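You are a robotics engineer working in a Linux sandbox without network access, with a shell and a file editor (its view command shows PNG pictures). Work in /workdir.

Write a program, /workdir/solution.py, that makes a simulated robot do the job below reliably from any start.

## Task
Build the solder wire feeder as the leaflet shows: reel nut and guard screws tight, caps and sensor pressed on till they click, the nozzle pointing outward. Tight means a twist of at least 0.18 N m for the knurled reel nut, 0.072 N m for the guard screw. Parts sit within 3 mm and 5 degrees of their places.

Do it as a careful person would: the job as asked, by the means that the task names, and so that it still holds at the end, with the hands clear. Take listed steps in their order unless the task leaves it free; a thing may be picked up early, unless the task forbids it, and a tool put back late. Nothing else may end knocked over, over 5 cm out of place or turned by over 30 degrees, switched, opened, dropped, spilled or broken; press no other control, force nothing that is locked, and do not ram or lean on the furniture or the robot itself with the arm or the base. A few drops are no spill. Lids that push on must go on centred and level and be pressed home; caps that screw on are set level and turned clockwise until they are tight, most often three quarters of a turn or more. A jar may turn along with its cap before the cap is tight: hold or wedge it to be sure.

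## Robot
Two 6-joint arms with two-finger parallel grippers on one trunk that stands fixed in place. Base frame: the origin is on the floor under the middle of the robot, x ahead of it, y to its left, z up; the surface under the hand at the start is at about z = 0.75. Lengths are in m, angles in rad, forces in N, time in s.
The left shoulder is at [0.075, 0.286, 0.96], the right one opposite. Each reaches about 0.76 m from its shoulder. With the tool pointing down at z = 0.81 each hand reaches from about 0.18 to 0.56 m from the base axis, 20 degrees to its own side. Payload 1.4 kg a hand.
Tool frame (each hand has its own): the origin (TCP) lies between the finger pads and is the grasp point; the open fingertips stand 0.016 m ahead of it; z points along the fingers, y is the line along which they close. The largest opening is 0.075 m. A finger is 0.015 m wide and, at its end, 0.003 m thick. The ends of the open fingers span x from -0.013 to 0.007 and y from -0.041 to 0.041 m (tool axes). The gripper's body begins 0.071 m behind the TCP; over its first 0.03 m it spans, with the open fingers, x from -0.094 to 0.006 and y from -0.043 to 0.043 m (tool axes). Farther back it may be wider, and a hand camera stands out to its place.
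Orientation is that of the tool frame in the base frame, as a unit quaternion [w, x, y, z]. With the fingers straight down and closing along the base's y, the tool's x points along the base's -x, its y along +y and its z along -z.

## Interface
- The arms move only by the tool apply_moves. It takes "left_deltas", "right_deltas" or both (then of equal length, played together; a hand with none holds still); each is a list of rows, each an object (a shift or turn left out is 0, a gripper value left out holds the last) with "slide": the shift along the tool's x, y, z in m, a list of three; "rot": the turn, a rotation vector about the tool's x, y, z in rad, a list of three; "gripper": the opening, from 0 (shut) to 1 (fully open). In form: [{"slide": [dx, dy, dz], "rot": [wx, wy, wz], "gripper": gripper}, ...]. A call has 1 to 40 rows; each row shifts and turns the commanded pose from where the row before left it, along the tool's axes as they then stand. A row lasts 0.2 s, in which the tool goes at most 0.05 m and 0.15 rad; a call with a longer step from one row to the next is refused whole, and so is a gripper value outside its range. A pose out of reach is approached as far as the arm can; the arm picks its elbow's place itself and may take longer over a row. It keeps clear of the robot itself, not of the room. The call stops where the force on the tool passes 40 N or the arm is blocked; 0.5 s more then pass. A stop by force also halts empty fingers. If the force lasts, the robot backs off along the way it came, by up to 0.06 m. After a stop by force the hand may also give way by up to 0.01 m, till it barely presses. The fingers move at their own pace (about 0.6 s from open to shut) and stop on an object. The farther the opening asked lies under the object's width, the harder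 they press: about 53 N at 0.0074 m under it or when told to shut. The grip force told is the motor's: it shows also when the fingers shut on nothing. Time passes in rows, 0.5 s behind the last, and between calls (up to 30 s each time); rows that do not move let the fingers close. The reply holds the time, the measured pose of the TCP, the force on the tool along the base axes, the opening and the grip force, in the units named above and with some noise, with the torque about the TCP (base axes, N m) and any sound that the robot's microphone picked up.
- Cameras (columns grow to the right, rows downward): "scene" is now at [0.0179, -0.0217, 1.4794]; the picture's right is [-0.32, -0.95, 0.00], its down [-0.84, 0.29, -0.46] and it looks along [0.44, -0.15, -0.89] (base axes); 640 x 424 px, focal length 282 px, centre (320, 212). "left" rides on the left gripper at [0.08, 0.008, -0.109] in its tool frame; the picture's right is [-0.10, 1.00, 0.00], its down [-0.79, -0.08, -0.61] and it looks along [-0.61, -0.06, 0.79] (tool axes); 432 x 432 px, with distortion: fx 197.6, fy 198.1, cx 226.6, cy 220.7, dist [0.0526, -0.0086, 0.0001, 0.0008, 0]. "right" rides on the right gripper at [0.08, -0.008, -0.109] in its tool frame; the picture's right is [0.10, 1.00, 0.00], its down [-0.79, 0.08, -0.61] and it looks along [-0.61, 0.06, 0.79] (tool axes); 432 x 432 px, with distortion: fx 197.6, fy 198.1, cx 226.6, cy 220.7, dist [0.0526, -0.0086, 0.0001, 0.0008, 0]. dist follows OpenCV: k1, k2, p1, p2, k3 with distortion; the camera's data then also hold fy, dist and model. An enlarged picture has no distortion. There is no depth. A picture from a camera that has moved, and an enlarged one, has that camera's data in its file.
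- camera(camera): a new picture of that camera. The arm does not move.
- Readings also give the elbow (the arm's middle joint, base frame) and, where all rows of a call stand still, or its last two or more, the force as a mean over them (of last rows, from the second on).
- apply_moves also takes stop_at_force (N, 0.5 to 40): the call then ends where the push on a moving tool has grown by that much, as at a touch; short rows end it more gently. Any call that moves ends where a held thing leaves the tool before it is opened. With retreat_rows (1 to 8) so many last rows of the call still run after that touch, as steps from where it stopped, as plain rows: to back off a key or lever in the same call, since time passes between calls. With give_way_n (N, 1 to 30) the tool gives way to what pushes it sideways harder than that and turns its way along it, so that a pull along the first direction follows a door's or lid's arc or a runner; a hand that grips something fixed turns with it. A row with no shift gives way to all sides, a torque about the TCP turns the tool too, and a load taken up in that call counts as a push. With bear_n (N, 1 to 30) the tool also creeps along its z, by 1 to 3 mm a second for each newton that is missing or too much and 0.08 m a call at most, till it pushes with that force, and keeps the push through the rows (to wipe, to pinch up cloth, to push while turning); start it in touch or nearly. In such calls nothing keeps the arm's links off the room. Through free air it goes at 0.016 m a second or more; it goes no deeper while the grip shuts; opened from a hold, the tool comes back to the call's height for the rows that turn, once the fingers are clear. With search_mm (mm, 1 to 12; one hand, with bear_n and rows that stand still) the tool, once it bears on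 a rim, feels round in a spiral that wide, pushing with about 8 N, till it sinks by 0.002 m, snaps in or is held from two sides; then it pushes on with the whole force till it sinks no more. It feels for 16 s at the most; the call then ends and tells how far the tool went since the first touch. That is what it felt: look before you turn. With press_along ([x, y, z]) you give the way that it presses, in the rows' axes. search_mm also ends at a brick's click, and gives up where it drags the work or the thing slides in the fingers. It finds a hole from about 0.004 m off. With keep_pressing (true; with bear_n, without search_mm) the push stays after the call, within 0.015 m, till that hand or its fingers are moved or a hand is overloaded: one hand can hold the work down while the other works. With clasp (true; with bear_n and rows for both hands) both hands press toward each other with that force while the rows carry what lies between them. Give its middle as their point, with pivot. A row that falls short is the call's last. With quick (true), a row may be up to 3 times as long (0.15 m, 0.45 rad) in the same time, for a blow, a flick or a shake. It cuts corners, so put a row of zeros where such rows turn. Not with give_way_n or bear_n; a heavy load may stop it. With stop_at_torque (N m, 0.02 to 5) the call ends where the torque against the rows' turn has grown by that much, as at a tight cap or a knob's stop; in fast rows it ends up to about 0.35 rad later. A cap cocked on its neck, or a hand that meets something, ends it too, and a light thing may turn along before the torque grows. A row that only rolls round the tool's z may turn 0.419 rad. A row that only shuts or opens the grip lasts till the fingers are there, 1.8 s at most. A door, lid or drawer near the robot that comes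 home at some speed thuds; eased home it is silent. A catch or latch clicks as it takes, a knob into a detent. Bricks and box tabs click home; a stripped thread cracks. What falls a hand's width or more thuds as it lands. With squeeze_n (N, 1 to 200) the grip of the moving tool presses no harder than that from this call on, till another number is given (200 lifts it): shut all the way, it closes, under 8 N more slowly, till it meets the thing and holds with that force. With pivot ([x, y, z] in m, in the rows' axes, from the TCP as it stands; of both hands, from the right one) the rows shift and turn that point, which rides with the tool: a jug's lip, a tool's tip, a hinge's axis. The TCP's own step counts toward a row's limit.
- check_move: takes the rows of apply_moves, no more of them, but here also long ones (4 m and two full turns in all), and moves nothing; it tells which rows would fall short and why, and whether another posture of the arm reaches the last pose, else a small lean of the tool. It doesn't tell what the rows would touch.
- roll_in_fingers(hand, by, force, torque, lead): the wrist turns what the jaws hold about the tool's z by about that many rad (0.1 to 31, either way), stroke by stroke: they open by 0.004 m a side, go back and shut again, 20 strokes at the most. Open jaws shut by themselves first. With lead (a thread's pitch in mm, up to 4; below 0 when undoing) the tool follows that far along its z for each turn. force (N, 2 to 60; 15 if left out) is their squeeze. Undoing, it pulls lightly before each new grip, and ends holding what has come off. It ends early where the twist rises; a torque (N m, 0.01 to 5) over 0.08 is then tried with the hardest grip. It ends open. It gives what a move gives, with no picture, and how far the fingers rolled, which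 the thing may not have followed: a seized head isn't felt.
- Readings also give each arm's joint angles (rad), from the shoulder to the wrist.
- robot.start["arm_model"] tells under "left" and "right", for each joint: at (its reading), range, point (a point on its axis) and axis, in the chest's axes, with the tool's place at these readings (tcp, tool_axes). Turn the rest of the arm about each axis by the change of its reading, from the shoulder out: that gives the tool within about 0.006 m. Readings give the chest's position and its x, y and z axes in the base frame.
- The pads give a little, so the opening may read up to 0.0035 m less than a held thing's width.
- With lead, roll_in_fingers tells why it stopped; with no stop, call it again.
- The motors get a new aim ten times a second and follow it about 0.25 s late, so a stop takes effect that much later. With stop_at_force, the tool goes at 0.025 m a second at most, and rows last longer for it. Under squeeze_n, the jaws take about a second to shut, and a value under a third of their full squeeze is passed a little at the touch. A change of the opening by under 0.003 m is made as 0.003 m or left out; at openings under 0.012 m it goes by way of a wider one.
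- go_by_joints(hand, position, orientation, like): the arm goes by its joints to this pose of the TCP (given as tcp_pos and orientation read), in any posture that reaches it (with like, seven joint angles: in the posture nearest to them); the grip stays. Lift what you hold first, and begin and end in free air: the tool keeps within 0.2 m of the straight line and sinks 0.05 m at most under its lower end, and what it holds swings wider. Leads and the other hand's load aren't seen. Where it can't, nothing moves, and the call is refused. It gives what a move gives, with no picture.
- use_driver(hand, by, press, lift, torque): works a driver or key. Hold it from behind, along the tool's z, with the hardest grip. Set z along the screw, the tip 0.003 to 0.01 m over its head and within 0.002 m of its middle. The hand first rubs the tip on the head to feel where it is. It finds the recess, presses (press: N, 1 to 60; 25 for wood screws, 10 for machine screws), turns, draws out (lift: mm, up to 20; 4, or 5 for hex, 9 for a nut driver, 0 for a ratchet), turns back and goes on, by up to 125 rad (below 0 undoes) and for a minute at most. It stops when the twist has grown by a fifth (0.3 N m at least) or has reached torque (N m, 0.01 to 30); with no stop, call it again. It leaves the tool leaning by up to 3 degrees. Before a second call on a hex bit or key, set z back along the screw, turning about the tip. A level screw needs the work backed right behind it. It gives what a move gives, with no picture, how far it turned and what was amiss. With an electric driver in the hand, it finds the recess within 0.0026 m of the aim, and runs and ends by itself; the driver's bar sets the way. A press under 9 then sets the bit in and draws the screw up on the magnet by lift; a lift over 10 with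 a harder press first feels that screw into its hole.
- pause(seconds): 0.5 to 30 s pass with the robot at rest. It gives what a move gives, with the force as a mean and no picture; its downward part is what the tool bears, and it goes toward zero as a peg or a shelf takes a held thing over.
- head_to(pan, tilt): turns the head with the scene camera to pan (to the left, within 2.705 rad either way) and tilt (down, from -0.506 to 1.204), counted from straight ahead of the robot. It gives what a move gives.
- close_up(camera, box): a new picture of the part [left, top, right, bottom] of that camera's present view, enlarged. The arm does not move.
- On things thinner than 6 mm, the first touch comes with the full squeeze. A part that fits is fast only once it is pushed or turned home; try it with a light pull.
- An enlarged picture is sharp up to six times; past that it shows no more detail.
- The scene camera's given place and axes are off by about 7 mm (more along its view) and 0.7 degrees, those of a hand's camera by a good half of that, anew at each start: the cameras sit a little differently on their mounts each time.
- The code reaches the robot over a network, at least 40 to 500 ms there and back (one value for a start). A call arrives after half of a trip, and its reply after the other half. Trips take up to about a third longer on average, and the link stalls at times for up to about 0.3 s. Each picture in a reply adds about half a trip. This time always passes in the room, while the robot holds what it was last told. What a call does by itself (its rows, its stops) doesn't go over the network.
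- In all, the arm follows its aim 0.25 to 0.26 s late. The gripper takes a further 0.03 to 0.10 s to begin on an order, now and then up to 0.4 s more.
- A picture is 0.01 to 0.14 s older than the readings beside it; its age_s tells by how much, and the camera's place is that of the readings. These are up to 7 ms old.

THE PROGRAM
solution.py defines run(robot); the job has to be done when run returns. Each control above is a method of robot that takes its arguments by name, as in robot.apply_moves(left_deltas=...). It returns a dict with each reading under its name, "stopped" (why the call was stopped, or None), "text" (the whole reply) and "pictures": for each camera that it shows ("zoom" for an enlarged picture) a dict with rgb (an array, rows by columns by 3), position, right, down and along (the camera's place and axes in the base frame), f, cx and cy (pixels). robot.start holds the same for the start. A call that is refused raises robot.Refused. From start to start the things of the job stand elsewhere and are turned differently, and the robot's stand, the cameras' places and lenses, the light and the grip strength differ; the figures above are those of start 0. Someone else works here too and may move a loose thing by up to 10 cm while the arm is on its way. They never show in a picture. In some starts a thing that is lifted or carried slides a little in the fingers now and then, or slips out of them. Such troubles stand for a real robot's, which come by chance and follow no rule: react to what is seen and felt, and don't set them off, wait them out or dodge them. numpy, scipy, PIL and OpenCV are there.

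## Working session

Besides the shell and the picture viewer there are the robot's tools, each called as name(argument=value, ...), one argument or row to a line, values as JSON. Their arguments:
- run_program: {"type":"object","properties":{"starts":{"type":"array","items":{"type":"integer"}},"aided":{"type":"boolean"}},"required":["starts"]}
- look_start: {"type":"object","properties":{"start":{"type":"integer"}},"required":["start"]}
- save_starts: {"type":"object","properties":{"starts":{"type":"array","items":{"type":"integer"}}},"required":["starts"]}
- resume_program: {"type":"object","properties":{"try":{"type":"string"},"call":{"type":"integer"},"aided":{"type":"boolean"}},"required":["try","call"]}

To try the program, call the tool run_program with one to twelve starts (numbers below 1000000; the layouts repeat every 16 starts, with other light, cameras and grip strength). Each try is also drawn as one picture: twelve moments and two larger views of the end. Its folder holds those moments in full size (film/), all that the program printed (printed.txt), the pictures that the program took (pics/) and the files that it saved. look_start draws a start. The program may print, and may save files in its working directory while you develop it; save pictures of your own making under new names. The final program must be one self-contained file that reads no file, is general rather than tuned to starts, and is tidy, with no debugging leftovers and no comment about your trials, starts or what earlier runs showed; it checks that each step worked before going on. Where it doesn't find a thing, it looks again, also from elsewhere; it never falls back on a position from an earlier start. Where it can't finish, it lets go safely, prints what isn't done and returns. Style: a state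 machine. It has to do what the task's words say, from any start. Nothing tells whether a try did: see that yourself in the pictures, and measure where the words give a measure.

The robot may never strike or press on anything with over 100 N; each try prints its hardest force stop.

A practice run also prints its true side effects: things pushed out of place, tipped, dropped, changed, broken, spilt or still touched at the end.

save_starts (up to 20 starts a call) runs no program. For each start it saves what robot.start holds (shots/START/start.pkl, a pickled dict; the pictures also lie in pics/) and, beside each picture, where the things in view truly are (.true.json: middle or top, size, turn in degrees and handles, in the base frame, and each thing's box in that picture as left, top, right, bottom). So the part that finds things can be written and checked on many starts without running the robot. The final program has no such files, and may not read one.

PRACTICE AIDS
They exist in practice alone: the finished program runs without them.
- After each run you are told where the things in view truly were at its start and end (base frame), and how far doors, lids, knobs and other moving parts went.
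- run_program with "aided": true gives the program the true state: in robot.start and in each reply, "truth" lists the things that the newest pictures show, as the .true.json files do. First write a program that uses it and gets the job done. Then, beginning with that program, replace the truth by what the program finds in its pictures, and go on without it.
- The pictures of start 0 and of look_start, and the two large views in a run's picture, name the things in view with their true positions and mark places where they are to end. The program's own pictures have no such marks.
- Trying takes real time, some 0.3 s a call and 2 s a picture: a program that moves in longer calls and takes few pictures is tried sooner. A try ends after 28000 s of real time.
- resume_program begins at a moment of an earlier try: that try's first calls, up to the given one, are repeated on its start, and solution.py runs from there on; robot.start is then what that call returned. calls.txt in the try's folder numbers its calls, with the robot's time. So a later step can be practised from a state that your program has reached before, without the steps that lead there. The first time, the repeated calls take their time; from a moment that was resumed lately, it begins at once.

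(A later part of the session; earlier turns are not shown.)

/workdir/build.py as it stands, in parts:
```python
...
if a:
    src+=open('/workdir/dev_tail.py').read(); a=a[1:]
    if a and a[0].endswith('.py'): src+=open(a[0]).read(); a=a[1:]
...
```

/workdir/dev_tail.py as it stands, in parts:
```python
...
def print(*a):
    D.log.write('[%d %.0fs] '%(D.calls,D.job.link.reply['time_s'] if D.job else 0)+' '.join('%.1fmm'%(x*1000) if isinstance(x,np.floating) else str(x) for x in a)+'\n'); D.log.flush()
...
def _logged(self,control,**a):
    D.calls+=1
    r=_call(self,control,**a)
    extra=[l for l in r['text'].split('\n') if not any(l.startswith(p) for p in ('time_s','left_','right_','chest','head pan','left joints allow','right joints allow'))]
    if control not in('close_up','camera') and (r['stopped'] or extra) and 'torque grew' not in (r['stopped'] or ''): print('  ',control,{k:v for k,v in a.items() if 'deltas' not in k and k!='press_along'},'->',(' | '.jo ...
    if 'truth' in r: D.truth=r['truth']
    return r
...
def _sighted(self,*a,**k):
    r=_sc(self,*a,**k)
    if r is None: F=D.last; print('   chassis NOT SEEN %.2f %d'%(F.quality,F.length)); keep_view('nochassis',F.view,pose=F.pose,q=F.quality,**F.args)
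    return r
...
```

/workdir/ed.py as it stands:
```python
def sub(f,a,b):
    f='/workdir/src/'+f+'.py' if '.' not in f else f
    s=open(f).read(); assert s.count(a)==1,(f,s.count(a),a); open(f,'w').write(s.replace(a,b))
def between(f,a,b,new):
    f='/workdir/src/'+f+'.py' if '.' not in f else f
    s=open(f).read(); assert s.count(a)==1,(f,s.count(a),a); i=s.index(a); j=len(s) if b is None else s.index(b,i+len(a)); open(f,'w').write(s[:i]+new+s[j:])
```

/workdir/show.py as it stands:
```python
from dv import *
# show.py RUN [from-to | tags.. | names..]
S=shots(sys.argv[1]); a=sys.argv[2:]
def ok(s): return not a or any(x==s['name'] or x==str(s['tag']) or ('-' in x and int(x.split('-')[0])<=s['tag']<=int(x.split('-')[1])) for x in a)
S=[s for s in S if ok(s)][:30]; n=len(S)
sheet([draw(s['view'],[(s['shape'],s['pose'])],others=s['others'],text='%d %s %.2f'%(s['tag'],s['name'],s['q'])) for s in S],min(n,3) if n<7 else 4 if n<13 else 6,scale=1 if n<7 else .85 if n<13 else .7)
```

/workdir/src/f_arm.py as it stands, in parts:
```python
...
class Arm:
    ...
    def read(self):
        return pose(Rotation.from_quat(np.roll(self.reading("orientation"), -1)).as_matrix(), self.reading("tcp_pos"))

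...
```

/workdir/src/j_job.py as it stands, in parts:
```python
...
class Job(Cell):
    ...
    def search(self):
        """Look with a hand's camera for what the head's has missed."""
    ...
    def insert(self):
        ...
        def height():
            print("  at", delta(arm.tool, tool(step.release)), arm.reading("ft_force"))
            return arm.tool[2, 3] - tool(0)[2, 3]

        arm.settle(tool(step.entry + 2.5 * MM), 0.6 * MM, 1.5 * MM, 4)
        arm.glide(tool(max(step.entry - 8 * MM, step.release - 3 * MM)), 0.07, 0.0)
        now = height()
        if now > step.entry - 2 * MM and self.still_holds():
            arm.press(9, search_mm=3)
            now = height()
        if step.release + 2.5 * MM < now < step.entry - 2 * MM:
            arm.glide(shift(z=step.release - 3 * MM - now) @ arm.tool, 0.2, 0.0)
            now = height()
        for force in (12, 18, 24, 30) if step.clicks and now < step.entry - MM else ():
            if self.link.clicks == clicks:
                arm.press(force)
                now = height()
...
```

```bash
cd /workdir && cat > lg.py <<'EOF'
import sys,re,glob
# lg.py RUN [from to]  : full lines in range;  without range: one line per pick
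f=glob.glob('/workdir/runs/%s*/log.txt'%sys.argv[1])[0]; L=open(f).read().split('\n')
def sq(s): return re.sub(r'\[ +','[',re.sub(r' +',' ',s)).replace('-0. ','0 ').replace('. ',' ').replace('.]',']').replace(' ]',']')
if sys.argv[2:]:
    for l in L:
        m=re.match(r'\[(\d+) (\d+)s\]',l)
        if not m or int(sys.argv[2])<=int(m.group(1))<=int(sys.argv[3]): print(sq(re.sub(r'^\[(\d+) \d+s\]',r'\1',l))[:230])
else:
    out=''; n=0
    for l in L:
        m=re.match(r'\[(\d+) (\d+)s\] (.*)',l)
        if not m: out+='\n'+l if l else ''; continue
        c,t,r=m.groups(); w=r.split()
        if n and w[0]!='turned': out+=' (%d strokes %s)'%(n,last); n=0
        if w[0]=='turned': n+=1; last=w[3]
        elif w[0]=='PICK': out+='\n%s %ss %s'%(c,t,re.sub(r'\[.*?\] cost ','',r[5:],1).replace('right tilt ','r').replace('left tilt ','l').replace(' mount',''))
        elif w[0]=='FASTEN': out+='\n%s %ss FASTEN'%(c,t)
        elif w[0] in('MISS','LOST','SURVEY','REPLAN','SET_ASIDE','GIVE_UP'): out+=' %s@%s'%(w[0],c)
        elif w[0] in('INSERT','SEARCH'): out+=' '+w[0][0]
        elif w[0]=='TROUBLE' or w[0]=='The': out+=' '+r
        elif w[0]=='seated': out+=' seat'+w[1]+'/'+re.search(r'\[(.*?)\]',r).group(1).split()[2]
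        elif w[0]=='turning': out+=' '+' '.join(w[1:])
        elif w[0]=='stock' and '[]' not in r: out+=' '+r.split('missing')[1]
        elif 'NOT SEEN' in r: out+=' NOCHASSIS@'+c
        elif w[0] in('lying','held') and float(re.search(r' (\d\.\d\d)',r).group(1))<.6: out+=' %s%s@%s'%(w[0],re.search(r' (\d\.\d\d)',r).group(1),c)
        elif '->' in r: out+=' snap%s'%re.search(r'\d+',r).group() if r.endswith('heard: snap') and 'bear' in r else ' search@'+c if 'search_mm' in r else ' {%s@%s}'%(r.split('->')[1].strip()[:70],c)
    print(sq(out))
EOF
for s in 50 58 60; do echo == $s; python lg.py 021_start$s; done
```

```text
== 50
 SURVEY@6 S
29 51s pinch roller 1.9 r-10>-10 {stops so far: 1, the hardest at 40 N | stopped in row 15 (right hand):@31} MISS@31 {stops so far: 1, the hardest at 40 N@32} {stops so far: 1, the hardest at 40 N@33} {stops so far: 1, the hardest at 40 N@34}
34 93s pinch roller 2.6 r0>0 {stops so far: 1, the hardest at 40 N@35} MISS@35 {stops so far: 1, the hardest at 40 N@36} {stops so far: 1, the hardest at 40 N@37} {stops so far: 1, the hardest at 40 N@38}
38 98s pinch roller 3.4 r28>28 {stops so far: 1, the hardest at 40 N@39} lying0.00@40 lying0.00@40 SURVEY@40 {stops so far: 1, the hardest at 40 N@41} S
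51 112s pinch roller 0.2 r10>10 {stops so far: 1, the hardest at 40 N@52} lying0.25@53 lying0.19@53 SURVEY@53 {stops so far: 1, the hardest at 40 N@54} S
64 156s pinch roller 0.2 r10>10 {stops so far: 1, the hardest at 40 N@65} {stops so far: 1, the hardest at 40 N@67} {stops so far: 1, the hardest at 40 N@68} {stops so far: 1, the hardest at 40 N@69} {stops so far: 1, the hardest at 40 N@70} {stops so far: 1, the hardest at 40 N@71} MISS@71 {stops so far: 1, the hardest at 40 N@72} {stops so far: 1, the hardest at 40 N@73} {stops so far: 1, the hardest at 40 N@74}
74 203s pinch roller 0.2 r9>10 {stops so far: 1, the hardest at 40 N@75} {stops so far: 1, the hardest at 40 N@77} {stops so far: 1, the hardest at 40 N@78} {stops so far: 1, the hardest at 40 N@79} {stops so far: 1, the hardest at 40 N@80} {stops so far: 1, the hardest at 40 N@81} {stops so far: 1, the hardest at 40 N@82} I {stops so far: 1, the hardest at 40 N@85} {stops so far: 1, the hardest at 40 N@86} {stops so far: 1, the hardest at 40 N@87} {stops so far: 1, the hardest at 40 N@88} {stops so far: 1, the hardest at 40 N@89} {stops so far: 1, the hardest at 40 N@90} seat0.99/-0.1
92 225s drive roller 0.3 r0>0 {stops so far: 1, the hardest at 40 N@93}
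94 232s drive roller 0.3 r0>0 {stops so far: 1, the hardest at 40 N@95} {stops so far: 1, the hardest at 40 N@97} {stops so far: 1, the hardest at 40 N@98} {stops so far: 1, the hardest at 40 N@99} {stops so far: 1, the hardest at 40 N@100} {stops so far: 1, the hardest at 40 N@101} {stops so far: 1, the hardest at 40 N@102} {stops so far: 1, the hardest at 40 N@103} {stops so far: 1, the hardest at 40 N@104} I {stops so far: 1, the hardest at 40 N@107} {stops so far: 1, the hardest at 40 N@108} {stops so far: 1, the hardest at 40 N@109} {stops so far: 1, the hardest at 40 N@110} {stops so far: 1, the hardest at 40 N@111} {stops so far: 1, the hardest at 40 N@112} seat0.93/-1.1
114 262s roller cap 0.3 r0>0 {stops so far: 1, the hardest at 40 N@115} {stops so far: 1, the hardest at 40 N@117} {stops so far: 1, the hardest at 40 N@118} {stops so far: 1, the hardest at 40 N@119} {stops so far: 1, the hardest at 40 N@120} {stops so far: 1, the hardest at 40 N@121} {stops so far: 1, the hardest at 40 N@122} I {stops so far: 1, the hardest at 40 N@125} {heard: snap | stops so far: 1, the hardest at 40 N@126} {stops so far: 1, the hardest at 40 N@127} {stops so far: 1, the hardest at 40 N@128} {stops so far: 1, the hardest at 40 N@129} seat0.75/1.5
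131 288s roller cap 1.6 r-20>-20 {stops so far: 1, the hardest at 40 N@132} {stops so far: 1, the hardest at 40 N@134} {stops so far: 1, the hardest at 40 N@135} {stops so far: 1, the hardest at 40 N@136} {stops so far: 1, the hardest at 40 N@137} {stops so far: 1, the hardest at 40 N@138} I {stops so far: 1, the hardest at 40 N@141} {stops so far: 1, the hardest at 40 N@142} {heard: snap | stops so far: 1, the hardest at 40 N@143} {stops so far: 1, the hardest at 40 N@144} {stops so far: 1, the hardest at 40 N@145} {stops so far: 1, the hardest at 40 N@146} seat0.84/2.4
148 312s sensor 6.0 r40>-30 stage [270 -250] {stops so far: 1, the hardest at 40 N@149} lying0.55@150 lying0.17@150 lying0.20@150 lying0.36@150 {stops so far: 1, the hardest at 40 N@151} {stops so far: 1, the hardest at 40 N@152} {stops so far: 1, the hardest at 40 N@153} {stops so far: 1, the hardest at 40 N@154} {stops so far: 1, the hardest at 40 N@155} {stops so far: 1, the hardest at 40 N@156} {stops so far: 1, the hardest at 40 N@157} {stops so far: 1, the hardest at 40 N@159} {stops so far: 1, the hardest at 40 N@160} {stops so far: 1, the hardest at 40 N@161} {stops so far: 1, the hardest at 40 N@162} {stops so far: 1, the hardest at 40 N@163}
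163 353s sensor 0.6 r10>10 {stops so far: 1, the hardest at 40 N@164} {stops so far: 1, the hardest at 40 N@166} {stops so far: 1, the hardest at 40 N@167} {stops so far: 1, the hardest at 40 N@168} {stops so far: 1, the hardest at 40 N@169} {stops so far: 1, the hardest at 40 N@170} {stops so far: 1, the hardest at 40 N@171} {stops so far: 1, the hardest at 40 N@172} I {stops so far: 1, the hardest at 40 N@175} {stops so far: 1, the hardest at 40 N@176} {stops so far: 1, the hardest at 40 N@177} {stops so far: 1, the hardest at 40 N@178} {stops so far: 1, the hardest at 40 N@179} {stops so far: 1, the hardest at 40 N@180} {stops so far: 1, the hardest at 40 N@181} {stops so far: 1, the hardest at 40 N@182} {stops so far: 1, the hardest at 40 N@183} {stops so far: 1, the hardest at 40 N@184} I {stops so far: 1, the hardest at 40 N@187} {stops so far: 1, the hardest at 40 N@188} {stops so far: 1, the hardest at 40 N@189} {stops so far: 1, the hardest at 40 N@190} {stops so far: 1, the hardest at 40 N@191} {heard: snap | stops so far: 1, the hardest at 40 N@192} {stops so far: 1, the hardest at 40 N@193} {stops so far: 1, the hardest at 40 N@194} {stops so far: 1, the hardest at 40 N@195} seat0.77/0.7
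197 400s inlet guide 0.6 r10>10 {stops so far: 1, the hardest at 40 N@198} {stops so far: 1, the hardest at 40 N@200} {stops so far: 1, the hardest at 40 N@201} {stops so far: 1, the hardest at 40 N@202} {stops so far: 1, the hardest at 40 N@203} {stops so far: 1, the hardest at 40 N@204} {stops so far: 1, the hardest at 40 N@205} I {stops so far: 1, the hardest at 40 N@208} {stops so far: 1, the hardest at 40 N@209} {stops so far: 1, the hardest at 40 N@210} {stops so far: 1, the hardest at 40 N@211} {stops so far: 1, the hardest at 40 N@212} {stops so far: 1, the hardest at 40 N@213} {stops so far: 1, the hardest at 40 N@214} seat0.87/0.
216 431s nozzle 1.5 r28>28 {stops so far: 1, the hardest at 40 N@217} {stops so far: 1, the hardest at 40 N@219} {stops so far: 1, the hardest at 40 N@220} {stops so far: 1, the hardest at 40 N@221} {stops so far: 1, the hardest at 40 N@222} {stops so far: 1, the hardest at 40 N@223} {stops so far: 1, the hardest at 40 N@224} {stops so far: 1, the hardest at 40 N@225} I {stops so far: 1, the hardest at 40 N@228} {stops so far: 1, the hardest at 40 N@229} {stops so far: 1, the hardest at 40 N@230} {stops so far: 1, the hardest at 40 N@231} {stops so far: 1, the hardest at 40 N@232} {stops so far: 1, the hardest at 40 N@233} {stops so far: 1, the hardest at 40 N@234} seat0.83/-0.4
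236 461s guard 0.1 r0>0 {stops so far: 1, the hardest at 40 N@237} {stops so far: 1, the hardest at 40 N@239} {stops so far: 1, the hardest at 40 N@240} {stops so far: 1, the hardest at 40 N@241} {stops so far: 1, the hardest at 40 N@242} {stops so far: 1, the hardest at 40 N@243} {stops so far: 1, the hardest at 40 N@244} I {stops so far: 1, the hardest at 40 N@247} {stops so far: 1, the hardest at 40 N@248} {stops so far: 1, the hardest at 40 N@249} {stops so far: 1, the hardest at 40 N@250} {stops so far: 1, the hardest at 40 N@251} {stops so far: 1, the hardest at 40 N@252} seat0.90/-1.2
254 496s guard screw 0.1 r-17>0 SNATCH 1 {stops so far: 1, the hardest at 40 N@255} lying0.42@256
256 511s guard screw 1.2 r44>-35 {stops so far: 1, the hardest at 40 N@257} {stops so far: 1, the hardest at 40 N@259} {stops so far: 1, the hardest at 40 N@260} {stops so far: 1, the hardest at 40 N@262} {stops so far: 1, the hardest at 40 N@263} {stops so far: 1, the hardest at 40 N@264} {stops so far: 1, the hardest at 40 N@265} MISS@265 {stops so far: 1, the hardest at 40 N@266} {stops so far: 1, the hardest at 40 N@267} {stops so far: 1, the hardest at 40 N@268}
268 532s guard screw 2.7 r44>-35 {stops so far: 1, the hardest at 40 N@269} {stops so far: 1, the hardest at 40 N@271} {stops so far: 1, the hardest at 40 N@272} {stops so far: 1, the hardest at 40 N@273} {stops so far: 1, the hardest at 40 N@275} {stops so far: 1, the hardest at 40 N@276} {stops so far: 1, the hardest at 40 N@277} {stops so far: 1, the hardest at 40 N@278} MISS@278 {stops so far: 1, the hardest at 40 N@279} {stops so far: 1, the hardest at 40 N@280} {stops so far: 1, the hardest at 40 N@281}
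281 548s guard screw 3.8 r0>0 stage [311.4 27.7] {stops so far: 1, the hardest at 40 N@282} {stops so far: 1, the hardest at 40 N@284} {stops so far: 1, the hardest at 40 N@285} {stops so far: 1, the hardest at 40 N@286} {stops so far: 1, the hardest at 40 N@288} {stops so far: 1, the hardest at 40 N@289} {stops so far: 1, the hardest at 40 N@290} {stops so far: 1, the hardest at 40 N@291} {stops so far: 1, the hardest at 40 N@292} {stops so far: 1, the hardest at 40 N@294} {stops so far: 1, the hardest at 40 N@295} {stops so far: 1, the hardest at 40 N@296} {stops so far: 1, the hardest at 40 N@297} {stops so far: 1, the hardest at 40 N@298}
298 577s guard screw 1.2 r44>-35 {stops so far: 1, the hardest at 40 N@299} {stops so far: 1, the hardest at 40 N@301} {stops so far: 1, the hardest at 40 N@302} {stops so far: 1, the hardest at 40 N@304} {stops so far: 1, the hardest at 40 N@305} {stops so far: 1, the hardest at 40 N@306} {stops so far: 1, the hardest at 40 N@307} {stops so far: 1, the hardest at 40 N@308} {stops so far: 1, the hardest at 40 N@309} {the right forearm leant on something, up to 46 N | hardest press of ba@310} I {the right forearm leant on something, up to 43 N | hardest press of ba@313} {the right forearm leant on something, up to 39 N | hardest press of ba@314} search@315 {hardest press of base, trunk or arm so far: 45 N | stops so far: 4, th@316} {hardest press of base, trunk or arm so far: 45 N | stops so far: 4, th@317} {hardest press of base, trunk or arm so far: 45 N | stops so far: 4, th@318} seat0.24/-5.1
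320 615s guard screw 4.1 r0>0 stage [311.4 27.7] {hardest press of base, trunk or arm so far: 45 N | stops so far: 4, th@321} {hardest press of base, trunk or arm so far: 45 N | stops so far: 4, th@323} {hardest press of base, trunk or arm so far: 45 N | stops so far: 4, th@324} {hardest press of base, trunk or arm so far: 45 N | stops so far: 4, th@326} {hardest press of base, trunk or arm so far: 45 N | stops so far: 4, th@327} {hardest press of base, trunk or arm so far: 45 N | stops so far: 4, th@328} {hardest press of base, trunk or arm so far: 45 N | stops so far: 4, th@329} {hardest press of base, trunk or arm so far: 45 N | stops so far: 4, th@330} {hardest press of base, trunk or arm so far: 45 N | stops so far: 4, th@331} {hardest press of base, trunk or arm so far: 45 N | stops so far: 4, th@332} {hardest press of base, trunk or arm so far: 45 N | stops so far: 4, th@334} {hardest press of base, trunk or arm so far: 45 N | stops so far: 4, th@335} {hardest press of base, trunk or arm so far: 45 N | stops so far: 4, th@336} {hardest press of base, trunk or arm so far: 45 N | stops so far: 4, th@337} {hardest press of base, trunk or arm so far: 45 N | stops so far: 4, th@338}
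338 644s guard screw 1.4 r44>-35 {hardest press of base, trunk or arm so far: 45 N | stops so far: 4, th@339} {hardest press of base, trunk or arm so far: 45 N | stops so far: 4, th@341} {hardest press of base, trunk or arm so far: 45 N | stops so far: 4, th@342} {hardest press of base, trunk or arm so far: 45 N | stops so far: 4, th@344} {hardest press of base, trunk or arm so far: 45 N | stops so far: 4, th@345} {hardest press of base, trunk or arm so far: 45 N | stops so far: 4, th@346} {hardest press of base, trunk or arm so far: 45 N | stops so far: 4, th@347} {hardest press of base, trunk or arm so far: 45 N | stops so far: 4, th@348} {hardest press of base, trunk or arm so far: 45 N | stops so far: 4, th@349} {hardest press of base, trunk or arm so far: 45 N | stops so far: 4, th@350} {the right forearm leant on something, up to 14 N | hardest press of ba@351} I {the right forearm leant on something, up to 22 N | hardest press of ba@354} {the right forearm leant on something, up to 27 N | hardest press of ba@355} {the right forearm leant on something, up to 34 N | hardest press of ba@356} {the right forearm leant on something, up to 41 N | hardest press of ba@357} {the right forearm leant on something, up to 46 N | hardest press of ba@358} search@359 {the right forearm leant on something, up to 6 N | hardest press of bas@360} {the right forearm leant on something, up to 14 N | hardest press of ba@361} NOCHASSIS@363 I {the right forearm leant on something, up to 26 N | hardest press of ba@365} {the right forearm leant on something, up to 23 N | hardest press of ba@366} {the right forearm leant on something, up to 25 N | hardest press of ba@367} {the right forearm leant on something, up to 31 N | hardest press of ba@368} {the right forearm leant on something, up to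 43 N | hardest press of ba@369} search@370 {the right forearm leant on something, up to 35 N | hardest press of ba@371} {the right forearm leant on something, up to 44 N | hardest press of ba@372} NOCHASSIS@374 I {the right forearm leant on something, up to 25 N | hardest press of ba@376} {the right forearm leant on something, up to 29 N | hardest press of ba@377} {the right forearm leant on something, up to 35 N | hardest press of ba@378} {the right forearm leant on something, up to 40 N | hardest press of ba@379} {the right forearm leant on something, up to 45 N | hardest press of ba@380} search@381 {hardest press of base, trunk or arm so far: 45 N | stops so far: 8, th@382} SET_ASIDE@382 {hardest press of base, trunk or arm so far: 45 N | stops so far: 8, th@383} {hardest press of base, trunk or arm so far: 45 N | stops so far: 8, th@384} {hardest press of base, trunk or arm so far: 45 N | stops so far: 8, th@386} {hardest press of base, trunk or arm so far: 45 N | stops so far: 8, th@387} {hardest press of base, trunk or arm so far: 45 N | stops so far: 8, th@388} {hardest press of base, trunk or arm so far: 45 N | stops so far: 8, th@389} {hardest press of base, trunk or arm so far: 45 N | stops so far: 8, th@390}
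390 745s guard screw 1.4 r44>-35 {hardest press of base, trunk or arm so far: 45 N | stops so far: 8, th@391} {hardest press of base, trunk or arm so far: 45 N | stops so far: 8, th@393} {hardest press of base, trunk or arm so far: 45 N | stops so far: 8, th@394} {hardest press of base, trunk or arm so far: 45 N | stops so far: 8, th@395} {hardest press of base, trunk or arm so far: 45 N | stops so far: 8, th@397} {hardest press of base, trunk or arm so far: 45 N | stops so far: 8, th@398} {hardest press of base, trunk or arm so far: 45 N | stops so far: 8, th@399} {hardest press of base, trunk or arm so far: 45 N | stops so far: 8, th@400} {hardest press of base, trunk or arm so far: 45 N | stops so far: 8, th@401} {hardest press of base, trunk or arm so far: 45 N | stops so far: 8, th@402} {hardest press of base, trunk or arm so far: 45 N | stops so far: 8, th@403} {the right forearm leant on something, up to 18 N | hardest press of ba@404} I {the right forearm leant on something, up to 21 N | hardest press of ba@407} {the right forearm leant on something, up to 25 N | hardest press of ba@408} {the right forearm leant on something, up to 31 N | hardest press of ba@409} {the right forearm leant on something, up to 37 N | hardest press of ba@410} {the right forearm leant on something, up to 46 N | hardest press of ba@411} search@412 {the right forearm leant on something, up to 13 N | hardest press of ba@413} {the right forearm leant on something, up to 23 N | hardest press of ba@414} I {the right forearm leant on something, up to 33 N | hardest press of ba@417} {the right forearm leant on something, up to 39 N | hardest press of ba@418} {the right forearm leant on something, up to 39 N | hardest press of ba@419} {the right forearm leant on something, up to 24 N | hardest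 press of ba@420} {the right forearm leant on something, up to 38 N | hardest press of ba@421} search@422 {the right forearm leant on something, up to 23 N | hardest press of ba@423} {the right forearm leant on something, up to 22 N | hardest press of ba@424} REPLAN@426 {the right forearm leant on something, up to 10 N | hardest press of ba@427} NOCHASSIS@429 I {the right forearm leant on something, up to 18 N | hardest press of ba@431} {the right forearm leant on something, up to 24 N | hardest press of ba@432} {the right forearm leant on something, up to 26 N | hardest press of ba@433} {the right forearm leant on something, up to 30 N | hardest press of ba@434} {the right forearm leant on something, up to 44 N | hardest press of ba@435} search@436 {hardest press of base, trunk or arm so far: 45 N | stops so far: 12, t@437} {hardest press of base, trunk or arm so far: 45 N | stops so far: 12, t@438} {hardest press of base, trunk or arm so far: 45 N | stops so far: 12, t@439} seat0.24/12.1
< truncated lines 26-61 >
... far: 1, the hardest at 40 N@416} {stops so far: 1, the hardest at 40 N@417} (1 strokes 2195) {stops so far: 1, the hardest at 40 N@419} {stops so far: 1, the hardest at 40 N@420} {stops so far: 1, the hardest at 40 N@421} {stops so far: 1, the hardest at 40 N@422} (1 strokes 2210) {stops so far: 1, the hardest at 40 N@424} {stops so far: 1, the hardest at 40 N@425} seat0.95/-0.3
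427 1033s FASTEN right 200 10 {stops so far: 1, the hardest at 40 N@428} {stops so far: 1, the hardest at 40 N@430} {stops so far: 1, the hardest at 40 N@431} {stops so far: 1, the hardest at 40 N@432} {stops so far: 1, the hardest at 40 N@433} {stops so far: 1, the hardest at 40 N@434} {stops so far: 1, the hardest at 40 N@435} {stops so far: 1, the hardest at 40 N@436} (1 strokes 200) {stops so far: 1, the hardest at 40 N@437} {stops so far: 1, the hardest at 40 N@438} {stops so far: 1, the hardest at 40 N@439} {stops so far: 1, the hardest at 40 N@440} {stops so far: 1, the hardest at 40 N@441} (1 strokes 399) {stops so far: 1, the hardest at 40 N@442} {stops so far: 1, the hardest at 40 N@443} {stops so far: 1, the hardest at 40 N@444} {stops so far: 1, the hardest at 40 N@445} (1 strokes 599) {stops so far: 1, the hardest at 40 N@446} {stops so far: 1, the hardest at 40 N@447} {stops so far: 1, the hardest at 40 N@448} {stops so far: 1, the hardest at 40 N@449} {stops so far: 1, the hardest at 40 N@450} (1 strokes 798) {stops so far: 1, the hardest at 40 N@451} {stops so far: 1, the hardest at 40 N@452} {stops so far: 1, the hardest at 40 N@453} {stops so far: 1, the hardest at 40 N@454} {stops so far: 1, the hardest at 40 N@455} {stops so far: 1, the hardest at 40 N@456} (1 strokes 998) {stops so far: 1, the hardest at 40 N@457} {stops so far: 1, the hardest at 40 N@458} {stops so far: 1, the hardest at 40 N@459} {stops so far: 1, the hardest at 40 N@460} {stops so far: 1, the hardest at 40 N@461} (1 strokes 1197) {stops so far: 1, the hardest at 40 N@462} {stops so far: 1, the hardest at 40 N@463} {stops so far: 1, the hardest at 40 N@464} {stops so far: 1, the hardest at 40 N@465} {stops so far: 1, the hardest at 40 N@466} {stops so far: 1, the hardest at 40 N@467}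 (1 strokes 1396) {stops so far: 1, the hardest at 40 N@468} {stops so far: 1, the hardest at 40 N@469} {stops so far: 1, the hardest at 40 N@470} {stops so far: 1, the hardest at 40 N@471} {stops so far: 1, the hardest at 40 N@472} (1 strokes 1595) {stops so far: 1, the hardest at 40 N@473} {stops so far: 1, the hardest at 40 N@474} {stops so far: 1, the hardest at 40 N@475} {stops so far: 1, the hardest at 40 N@476} {stops so far: 1, the hardest at 40 N@477} {stops so far: 1, the hardest at 40 N@478} (1 strokes 1794) {stops so far: 1, the hardest at 40 N@479} {stops so far: 1, the hardest at 40 N@480} {stops so far: 1, the hardest at 40 N@481} {stops so far: 1, the hardest at 40 N@482} {stops so far: 1, the hardest at 40 N@483} {stops so far: 1, the hardest at 40 N@484} (1 strokes 1994) {stops so far: 1, the hardest at 40 N@485} {stops so far: 1, the hardest at 40 N@486} {stops so far: 1, the hardest at 40 N@487} {stops so far: 1, the hardest at 40 N@488} {stops so far: 1, the hardest at 40 N@489} (1 strokes 2193) {stops so far: 1, the hardest at 40 N@490} {stops so far: 1, the hardest at 40 N@491} {stops so far: 1, the hardest at 40 N@492} {stops so far: 1, the hardest at 40 N@493} {stops so far: 1, the hardest at 40 N@494} (1 strokes 2208) {stops so far: 1, the hardest at 40 N@496} {stops so far: 1, the hardest at 40 N@497} {stops so far: 1, the hardest at 40 N@498} {stops so far: 1, the hardest at 40 N@499} {stops so far: 1, the hardest at 40 N@500} (1 strokes 2229) {stops so far: 1, the hardest at 40 N@502} {stops so far: 1, the hardest at 40 N@503} seat0.88/-0.4
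505 1306s brake disc 2.5 r-30>-30 {stops so far: 1, the hardest at 40 N@506} {stops so far: 1, the hardest at 40 N@508} {stops so far: 1, the hardest at 40 N@509} {stops so far: 1, the hardest at 40 N@510} {stops so far: 1, the hardest at 40 N@511} {stops so far: 1, the hardest at 40 N@512} I {stops so far: 1, the hardest at 40 N@515} {stops so far: 1, the hardest at 40 N@516} {stops so far: 1, the hardest at 40 N@517} {stops so far: 1, the hardest at 40 N@518} {stops so far: 1, the hardest at 40 N@519} search@520 {stops so far: 1, the hardest at 40 N@521} {stops so far: 1, the hardest at 40 N@522} {stops so far: 1, the hardest at 40 N@523} {stops so far: 1, the hardest at 40 N@524} seat1.00/0.5
526 1365s reel 0.6 r0>0 {stops so far: 1, the hardest at 40 N@527} MISS@527 {stops so far: 1, the hardest at 40 N@528} {stops so far: 1, the hardest at 40 N@529} {stops so far: 1, the hardest at 40 N@530}
530 1378s reel 0.6 r0>0 {stops so far: 1, the hardest at 40 N@531} {stops so far: 1, the hardest at 40 N@533} {stops so far: 1, the hardest at 40 N@534} {stops so far: 1, the hardest at 40 N@535} {stops so far: 1, the hardest at 40 N@536} {stops so far: 1, the hardest at 40 N@537} {stops so far: 1, the hardest at 40 N@538} I {stops so far: 1, the hardest at 40 N@541} {stops so far: 1, the hardest at 40 N@542} {stops so far: 1, the hardest at 40 N@543} {stops so far: 1, the hardest at 40 N@544} {stops so far: 1, the hardest at 40 N@545} {stops so far: 1, the hardest at 40 N@546} {stops so far: 1, the hardest at 40 N@547} {stops so far: 1, the hardest at 40 N@548} {stops so far: 1, the hardest at 40 N@549} seat0.85/2.
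551 1418s collar 2.0 l28>28 {stops so far: 1, the hardest at 40 N@552} {stops so far: 1, the hardest at 40 N@553} {stops so far: 1, the hardest at 40 N@555} {stops so far: 1, the hardest at 40 N@556} {stops so far: 1, the hardest at 40 N@557} {stops so far: 1, the hardest at 40 N@558} {stops so far: 1, the hardest at 40 N@559} I {stops so far: 1, the hardest at 40 N@562} {stops so far: 1, the hardest at 40 N@563} {stops so far: 1, the hardest at 40 N@564} {stops so far: 1, the hardest at 40 N@565} {stops so far: 1, the hardest at 40 N@566} {stops so far: 1, the hardest at 40 N@567} {stops so far: 1, the hardest at 40 N@568} {stops so far: 1, the hardest at 40 N@569} seat0.93/-0.3
571 1455s reel nut 0.2 r0>0 {stops so far: 1, the hardest at 40 N@572} {stops so far: 1, the hardest at 40 N@573} {stops so far: 1, the hardest at 40 N@575} {stops so far: 1, the hardest at 40 N@576} {stops so far: 1, the hardest at 40 N@577} {stops so far: 1, the hardest at 40 N@578} {stops so far: 1, the hardest at 40 N@579} {stops so far: 1, the hardest at 40 N@580} I {stops so far: 1, the hardest at 40 N@583} {stops so far: 1, the hardest at 40 N@584} {stops so far: 1, the hardest at 40 N@585} {stops so far: 1, the hardest at 40 N@586} {stops so far: 1, the hardest at 40 N@587} {stops so far: 1, the hardest at 40 N@588} {stops so far: 1, the hardest at 40 N@589} {heard: thud, thud | stops so far: 1, the hardest at 40 N@590} seat0.25/-7.6
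592 1498s FASTEN right 200 0 {stops so far: 1, the hardest at 40 N@593} {stops so far: 1, the hardest at 40 N@595} {stops so far: 1, the hardest at 40 N@596} {stops so far: 1, the hardest at 40 N@597} {stops so far: 1, the hardest at 40 N@598} {stops so far: 1, the hardest at 40 N@599} {stops so far: 1, the hardest at 40 N@600} {stops so far: 1, the hardest at 40 N@601}
601 1519s FASTEN right 200 0 {stops so far: 1, the hardest at 40 N@602} {stops so far: 1, the hardest at 40 N@604} {stops so far: 1, the hardest at 40 N@605} {stops so far: 1, the hardest at 40 N@606} {stops so far: 1, the hardest at 40 N@607} {stops so far: 1, the hardest at 40 N@608} {stops so far: 1, the hardest at 40 N@609} {stops so far: 1, the hardest at 40 N@610} {stops so far: 1, the hardest at 40 N@611}
611 1536s FASTEN right 200 0 {stops so far: 1, the hardest at 40 N@612} {stops so far: 1, the hardest at 40 N@614} {stops so far: 1, the hardest at 40 N@615} {stops so far: 1, the hardest at 40 N@616} {stops so far: 1, the hardest at 40 N@617} {stops so far: 1, the hardest at 40 N@618} {stops so far: 1, the hardest at 40 N@619} {stops so far: 1, the hardest at 40 N@620} {stops so far: 1, the hardest at 40 N@621}
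621 1553s FASTEN right 200 0 {stops so far: 1, the hardest at 40 N@622} {stops so far: 1, the hardest at 40 N@624} {stops so far: 1, the hardest at 40 N@625} {stops so far: 1, the hardest at 40 N@626} {stops so far: 1, the hardest at 40 N@627} {stops so far: 1, the hardest at 40 N@628} {stops so far: 1, the hardest at 40 N@629} {stops so far: 1, the hardest at 40 N@630}
630 1568s FASTEN right 200 0 {stops so far: 1, the hardest at 40 N@631} {stops so far: 1, the hardest at 40 N@633} {stops so far: 1, the hardest at 40 N@634} {stops so far: 1, the hardest at 40 N@635} {stops so far: 1, the hardest at 40 N@636} {stops so far: 1, the hardest at 40 N@637} {stops so far: 1, the hardest at 40 N@638} {stops so far: 1, the hardest at 40 N@639}
639 1583s FASTEN right 200 0 {stops so far: 1, the hardest at 40 N@640} {stops so far: 1, the hardest at 40 N@642} {stops so far: 1, the hardest at 40 N@643} {stops so far: 1, the hardest at 40 N@644} {stops so far: 1, the hardest at 40 N@645} {stops so far: 1, the hardest at 40 N@646}
646 1597s FASTEN TROUBLE the reel nut can't be gripped to turn it GIVE_UP@646 {stops so far: 1, the hardest at 40 N@647} The feeder is built.
== 60
 SURVEY@6 NOCHASSIS@25 S
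31 62s pinch roller 0.2 r10>10 I seat1.00/-0.5
52 129s drive roller 0.1 r0>0 I seat0.95/-1.3
72 165s roller cap 0.0 r0>0 I {heard: snap@85} seat0.69/1.4
90 203s roller cap 0.2 r10>10 I snap12 seat0.87/0.9
110 239s sensor 4.6 l44>-30 stage [380 -30]
125 278s sensor 0.0 r0>0 I I I SET_ASIDE@175
182 388s sensor 0.0 r0>0 I I I search@224 SET_ASIDE@229
236 504s sensor 0.0 r0>0 I I snap18 seat0.78/-0.5
272 564s inlet guide 1.2 r-20>-20 REPLAN@284 I I I SET_ASIDE@312
319 646s inlet guide 0.0 r0>0 I I I seat0.88/-1.6
356 701s nozzle 1.4 r-10>-10 MISS@362
365 722s nozzle 1.4 r-10>-10 REPLAN@376 I search@382 I seat0.86/0.9
395 791s guard 0.1 r0>0 I seat0.96/1.4
412 826s guard screw 1.1 r44>-35 MISS@422
425 856s guard screw 1.1 r44>-35 MISS@436
439 880s guard screw 2.0 r-20>59 lying0.05@441 lying0.58@441
441 886s guard screw 0.1 r27>0 SNATCH 0 lying0.18@443
443 907s guard screw 2.3 r-20>59 lying0.43@445 lying0.34@445 I seat0.63/0.7
465 948s guard screw 2.6 r44>-35 MISS@475
478 976s guard screw 2.0 r-20>59 lying0.34@480 lying0.59@480
480 983s guard screw 0.1 r-10>0 SNATCH 0 lying0.32@482
482 1001s guard screw 2.2 r-20>59 lying0.16@484 lying0.40@484 SURVEY@484 S
495 1011s guard screw 2.5 r28>-51 lying0.59@500 I search@515 seat0.92/-2.7
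520 1070s FASTEN right 200 0
530 1097s FASTEN right 200 0
543 1117s FASTEN right 200 0
553 1134s FASTEN right 200 0
564 1152s FASTEN right 200 0
575 1170s FASTEN right 200 0
588 1191s FASTEN TROUBLE the guard screw can't be gripped to turn it GIVE_UP@588
588 1191s FASTEN right 200 0 (13 strokes 2232) seat0.92/-1.8
658 1430s brake disc 0.2 r0>0 I seat1.00/1.5
678 1465s reel 0.9 r28>28 I seat0.83/1.
698 1501s collar 0.5 r0>0 MISS@704
707 1520s collar 0.5 r0>0 lying0.20@709
709 1527s collar 6.5 l40>-30 stage [380 210] lying0.40@712 lying0.09@712 SURVEY@712 S
723 1546s collar 7.9 l20>-30 stage [380 210] lying0.30@725 lying0.07@725 SURVEY@725 S
736 1575s collar 9.2 l0>0 stage [383.8 73.2]
749 1618s collar 6.5 l40>-30 stage [380 210] lying0.39@751 lying0.08@751 SURVEY@751 S
762 1632s collar 7.2 l28>-30 stage [380 210] lying0.26@764 lying0.08@764 SURVEY@764 S
775 1658s collar 8.7 l28>-30 stage [380 210] lying0.25@777 lying0.09@777 SURVEY@777 S
788 1687s collar 9.0 l0>0 stage [454.7 168.3]
790 1708s collar 7.0 l20>-30 stage [380 210] lying0.38@792 lying0.15@792 SURVEY@792 S
803 1722s collar 9.0 l0>0 stage [454.7 168.3]
816 1763s collar 6.4 l40>-30 stage [380 210] lying0.49@818 lying0.12@818
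831 1791s collar 2.3 r35>35 I REPLAN@849 I seat0.98/0.1
860 1844s reel nut 0.1 r0>0 I seat0.21/-7.5
878 1877s FASTEN right 200 0
886 1896s FASTEN right 200 0
895 1913s FASTEN right 200 0
903 1927s FASTEN right 200 0
911 1941s FASTEN right 200 0
919 1956s FASTEN right 200 0
928 1971s FASTEN TROUBLE the reel nut can't be gripped to turn it GIVE_UP@928 The feeder is built./workdir/lg.py:17: DeprecationWarning: 'count' is passed as positional argument
  elif w[0]=='PICK': out+='\n%s %ss %s'%(c,t,re.sub(r'\[.*?\] cost ','',r[5:],1).replace('right tilt ','r').replace('left tilt ','l').replace(' mount',''))
/workdir/lg.py:17: DeprecationWarning: 'count' is passed as positional argument
  elif w[0]=='PICK': out+='\n%s %ss %s'%(c,t,re.sub(r'\[.*?\] cost ','',r[5:],1).replace('right tilt ','r').replace('left tilt ','l').replace(' mount',''))
/workdir/lg.py:17: DeprecationWarning: 'count' is passed as positional argument
  elif w[0]=='PICK': out+='\n%s %ss %s'%(c,t,re.sub(r'\[.*?\] cost ','',r[5:],1).replace('right tilt ','r').replace('left tilt ','l').replace(' mount',''))
```

```bash
cd /workdir
python - <<'EOF'
from ed import *
sub('dev_tail.py',"'right joints allow'))]","'right joints allow','stops so far','hardest press'))]")
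sub('lg.py',"L=open(f).read().split('\\n')","L=[l for l in re.sub(r'( \\| )?(stops so far|hardest press)[^|\\n]*?(?= \\||\\n)','',open(f).read()).replace('->  | ','-> ').split('\\n') if not l.endswith('-> ')]")
sub('lg.py',"r[5:],1)","r[5:],count=1)")
EOF
python lg.py 021_start58 | head -22 | cut -c1-400; python lg.py 021_start58 576 592;  python lg.py 021_start50 29 40
```

```text
 SURVEY@6 ['guard screw'] S ['guard screw'] S ['guard screw'] S ['guard screw'] S ['guard screw'] S ['guard screw'] S ['guard screw'] S lying0.50@45 ['guard screw'] S ['guard screw'] S ['guard screw'] S ['guard screw'] S lying0.32@56 lying0.29@56 ['guard screw'] S ['guard screw'] S ['guard screw'] S ['guard screw'] S lying0.17@65 ['guard screw'] S ['guard screw'] S ['guard screw'] S ['guard screw'
79 240s pinch roller 0.1 r0>0 I seat0.99/0.1
99 271s drive roller 0.3 r-10>-10 I I seat0.89/-3.5
131 322s roller cap 0.1 r0>0 I snap12 seat0.77/1.3
152 363s roller cap 1.3 r-20>-20 I snap12 seat0.91/2.4
172 399s sensor 6.4 l0>0 stage [321.6 317.1]
186 434s sensor 3.7 l-30>44 stage [370 -0]
199 459s sensor 0.1 r0>0 I snap30 {stopped in row 1 (right hand): the force on the tool passed its limit @220} seat0.77/0.1
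223 502s inlet guide 0.2 r0>0 I seat0.88/-0.8
243 536s nozzle 3.1 l0>0 stage [359.2 -6.1] MISS@250
253 559s nozzle 3.2 l20>20 stage [361.2 -2.6]
267 581s nozzle 0.5 r20>20 I seat0.85/-0.9
289 620s guard 0.2 r0>0 I seat0.93/-0.8
307 657s guard screw 1.8 r-20>59 lying0.59@312 REPLAN@319 I seat0.95/-3.3
329 700s guard screw 4.0 r0>79 lying0.56@331 lying0.24@331 I seat1.00/-3.
348 739s FASTEN right 200 10 (15 strokes 2210) seat0.95/-0.3
427 1033s FASTEN right 200 10 (13 strokes 2229) seat0.88/-0.4
505 1306s brake disc 2.5 r-30>-30 I search@520 seat1.00/0.5
526 1365s reel 0.6 r0>0 MISS@527
530 1378s reel 0.6 r0>0 I seat0.85/2.
551 1418s collar 2.0 l28>28 I seat0.93/-0.3
571 1455s reel nut 0.2 r0>0 I {heard: thud, thud@590} seat0.25/-7.6
579 HOVER 
581 held reel nut 0.89 w26.4 [-1.4 1.7 0.9] [0.1 -1.2 0]
582 chassis right 0.99 707 [0.1 0.7 -0.3] [-0.3 0 -0.3]
582 INSERT 
586 settle 4 True [-0.3 -0.9 -0.7] [0 0 -0.1]
587 at [0.4 0.3 0.2] [-0.2 0.1 -0.1] [1.4 1.2 5.3]
590 apply_moves {} -> heard: thud, thud
590 CHECK 
591 chassis right 1.00 776 [-0.6 2 -0.1] [-0.7 0.1 0.1]
592 seated 0.25 [-0.6 -0.1 -7.6] [0.7 0.2 -0.5]
592 FASTEN 
592 turning right 200 0

29 chassis left 0.92 2094 [-1.9 1.1 1.6] [-0.1 0.3 -0.2]
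29 TAKE_STOCK 
29 stock 14 missing []
29 SEARCH 
29 stock 14 missing []
29 PICK pinch roller [494 -239.5 747] cost 1.9 right tilt -10>-10 mount
31 apply_moves {} -> stopped in row 15 (right hand): the force on the tool passed its limit at 40 N (the readings are from after the stop)
31 MISS 
34 PICK pinch roller [494 -239.5 747] cost 2.6 right tilt 0>0 mount
35 MISS 
38 PICK pinch roller [494 -239.5 747] cost 3.4 right tilt 28>28 mount
40 lying pinch roller 0.00 [-2.9 -1.7 0.3] [0 0 0]
40 lying pinch roller 0.00 [-0.5 7.1 0.3] [0 0 179.5]
40 SURVEY 
```

```bash
cd /workdir && export OMP_NUM_THREADS=1 && python lg.py 021_start49 125 207 | grep -v chassis; python show.py 021_start49 128-194
```

```text
125 PICK sensor [370 -90 750.6] cost 0.2 right tilt 0>0 mount
128 lying sensor 0.74 [-1.1 6.5 1] [0.4 -0.3 -0.7]
135 HOVER 
137 held sensor 0.75 w27.3 [-3 -1 -0.2] [0.3 -0.2 0.1]
138 REPLAN 
138 HOVER 
140 held sensor 0.80 w27.3 [2 -0.8 -0.2] [0.3 -0.1 0]
141 INSERT 
144 at [0.4 -0.2 5.4] [-0.2 -0.3 -0.1] [1.7 2.6 12.6]
145 at [0.4 -0.4 4.7] [-0.3 -0.2 -0.1] [-2.7 1.9 15.1]
146 at [0.4 -0.3 4.9] [-0.3 -0.2 -0.1] [-3.6 1.2 13.3]
147 at [0.3 -0.4 4.3] [-0.4 -0.1 -0.1] [1.7 3.2 19.1]
148 at [-0.4 -0.6 3.2] [-0.4 0.1 -0.1] [0.3 3.9 23.9]
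149 at [-2 -1.1 0.9] [-0.7 0.4 -0.1] [0 3.8 28.9]
150 HOVER 
152 held sensor 0.74 w27.3 [1.6 -0.8 0.4] [0.1 0 0]
153 INSERT 
157 settle 4 True [-0.4 -0.9 -2.1] [0.1 0.1 0.1]
158 at [-0.1 -0.7 6.2] [-0.1 0 0.1] [1.7 1.6 11]
159 apply_moves {'bear_n': 9, 'search_mm': 3} -> the right tool went since the first touch: [0.0001, 0.0002, 0.0002]
159 at [-0.5 1.3 6.1] [-1.3 0.5 -0.6] [-3.8 -1.7 8.9]
160 at [-0.4 0.7 5.8] [-1.4 0.1 -0.5] [1.9 0.4 13.5]
161 at [-0.5 0.4 4.7] [-1.9 0 -0.3] [-2.9 0.2 19.1]
162 at [-0.3 0 4.2] [-2.1 0 -0.3] [-2.2 0.8 24.6]
163 at [-2.5 -0.9 1.3] [-2.5 0.7 -0.1] [0.2 3 29.5]
164 HOVER 
166 held sensor 0.75 w27.3 [1.3 -0.9 0.1] [0 -0.1 0]
167 INSERT 
171 settle 4 True [0.4 1.8 -2.8] [0.5 -0.2 0.2]
172 at [-0.2 -1 4.5] [-0.1 -0.2 0.1] [-0.3 2.2 9.2]
173 at [-0.5 -1.3 4] [-0.1 -0.4 -0.1] [-2.3 2 14.3]
174 at [-0.5 -1.3 4] [-0.1 -0.4 -0.1] [-1.5 2.3 12]
175 at [-0.7 -1.4 3.5] [-0.1 -0.3 -0.1] [2 3.4 18.7]
176 at [-1.8 -1.5 1.9] [-0.2 -0.2 0.1] [0.1 5.3 23.6]
177 at [-3.2 -2.2 -0.8] [-0.4 0.1 -0.1] [0 3.7 29.3]
178 SET_ASIDE 
178 STAGE 
180 held sensor 0.73 w27.3 [2.1 -0.7 0.3] [0.1 0 -0.1]
182 put [2 -1.7 0.5] [0 -0.5 -0.1] [0.4 0.3 6.1]
185 PICK sensor [370 -90 750.6] cost 0.2 right tilt 0>0 mount
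187 lying sensor 0.77 [2.7 -2.6 2.2] [0.3 -0.3 0.4]
191 HOVER 
193 held sensor 0.76 w27.3 [0.6 -1 1] [0.6 -0.1 -0.1]
194 INSERT 
198 settle 4 True [-0.1 0.1 -0.7] [-0.1 0 0.1]
199 at [0.6 0.1 5.6] [-0.2 -0.3 0.2] [2 1.1 9.2]
200 at [0.6 0.1 5] [-0.8 -0.6 0.1] [0.9 2.8 13.9]
201 at [0.2 -0.2 5.1] [-0.8 -0.6 0.2] [1.2 2.5 12.3]
202 apply_moves {'bear_n': 18} -> heard: snap
202 at [-0.5 0.5 -0.8] [-0.6 -0.6 0.1] [-1.5 1.4 12.4]
205 CHECK 
207 seated 0.81 [0.2 0.1 0.6] [0.1 -0.3 0.5]
207 PICK inlet guide [632 -248.6 747.8] cost 1.4 right tilt 28>28 mount
```

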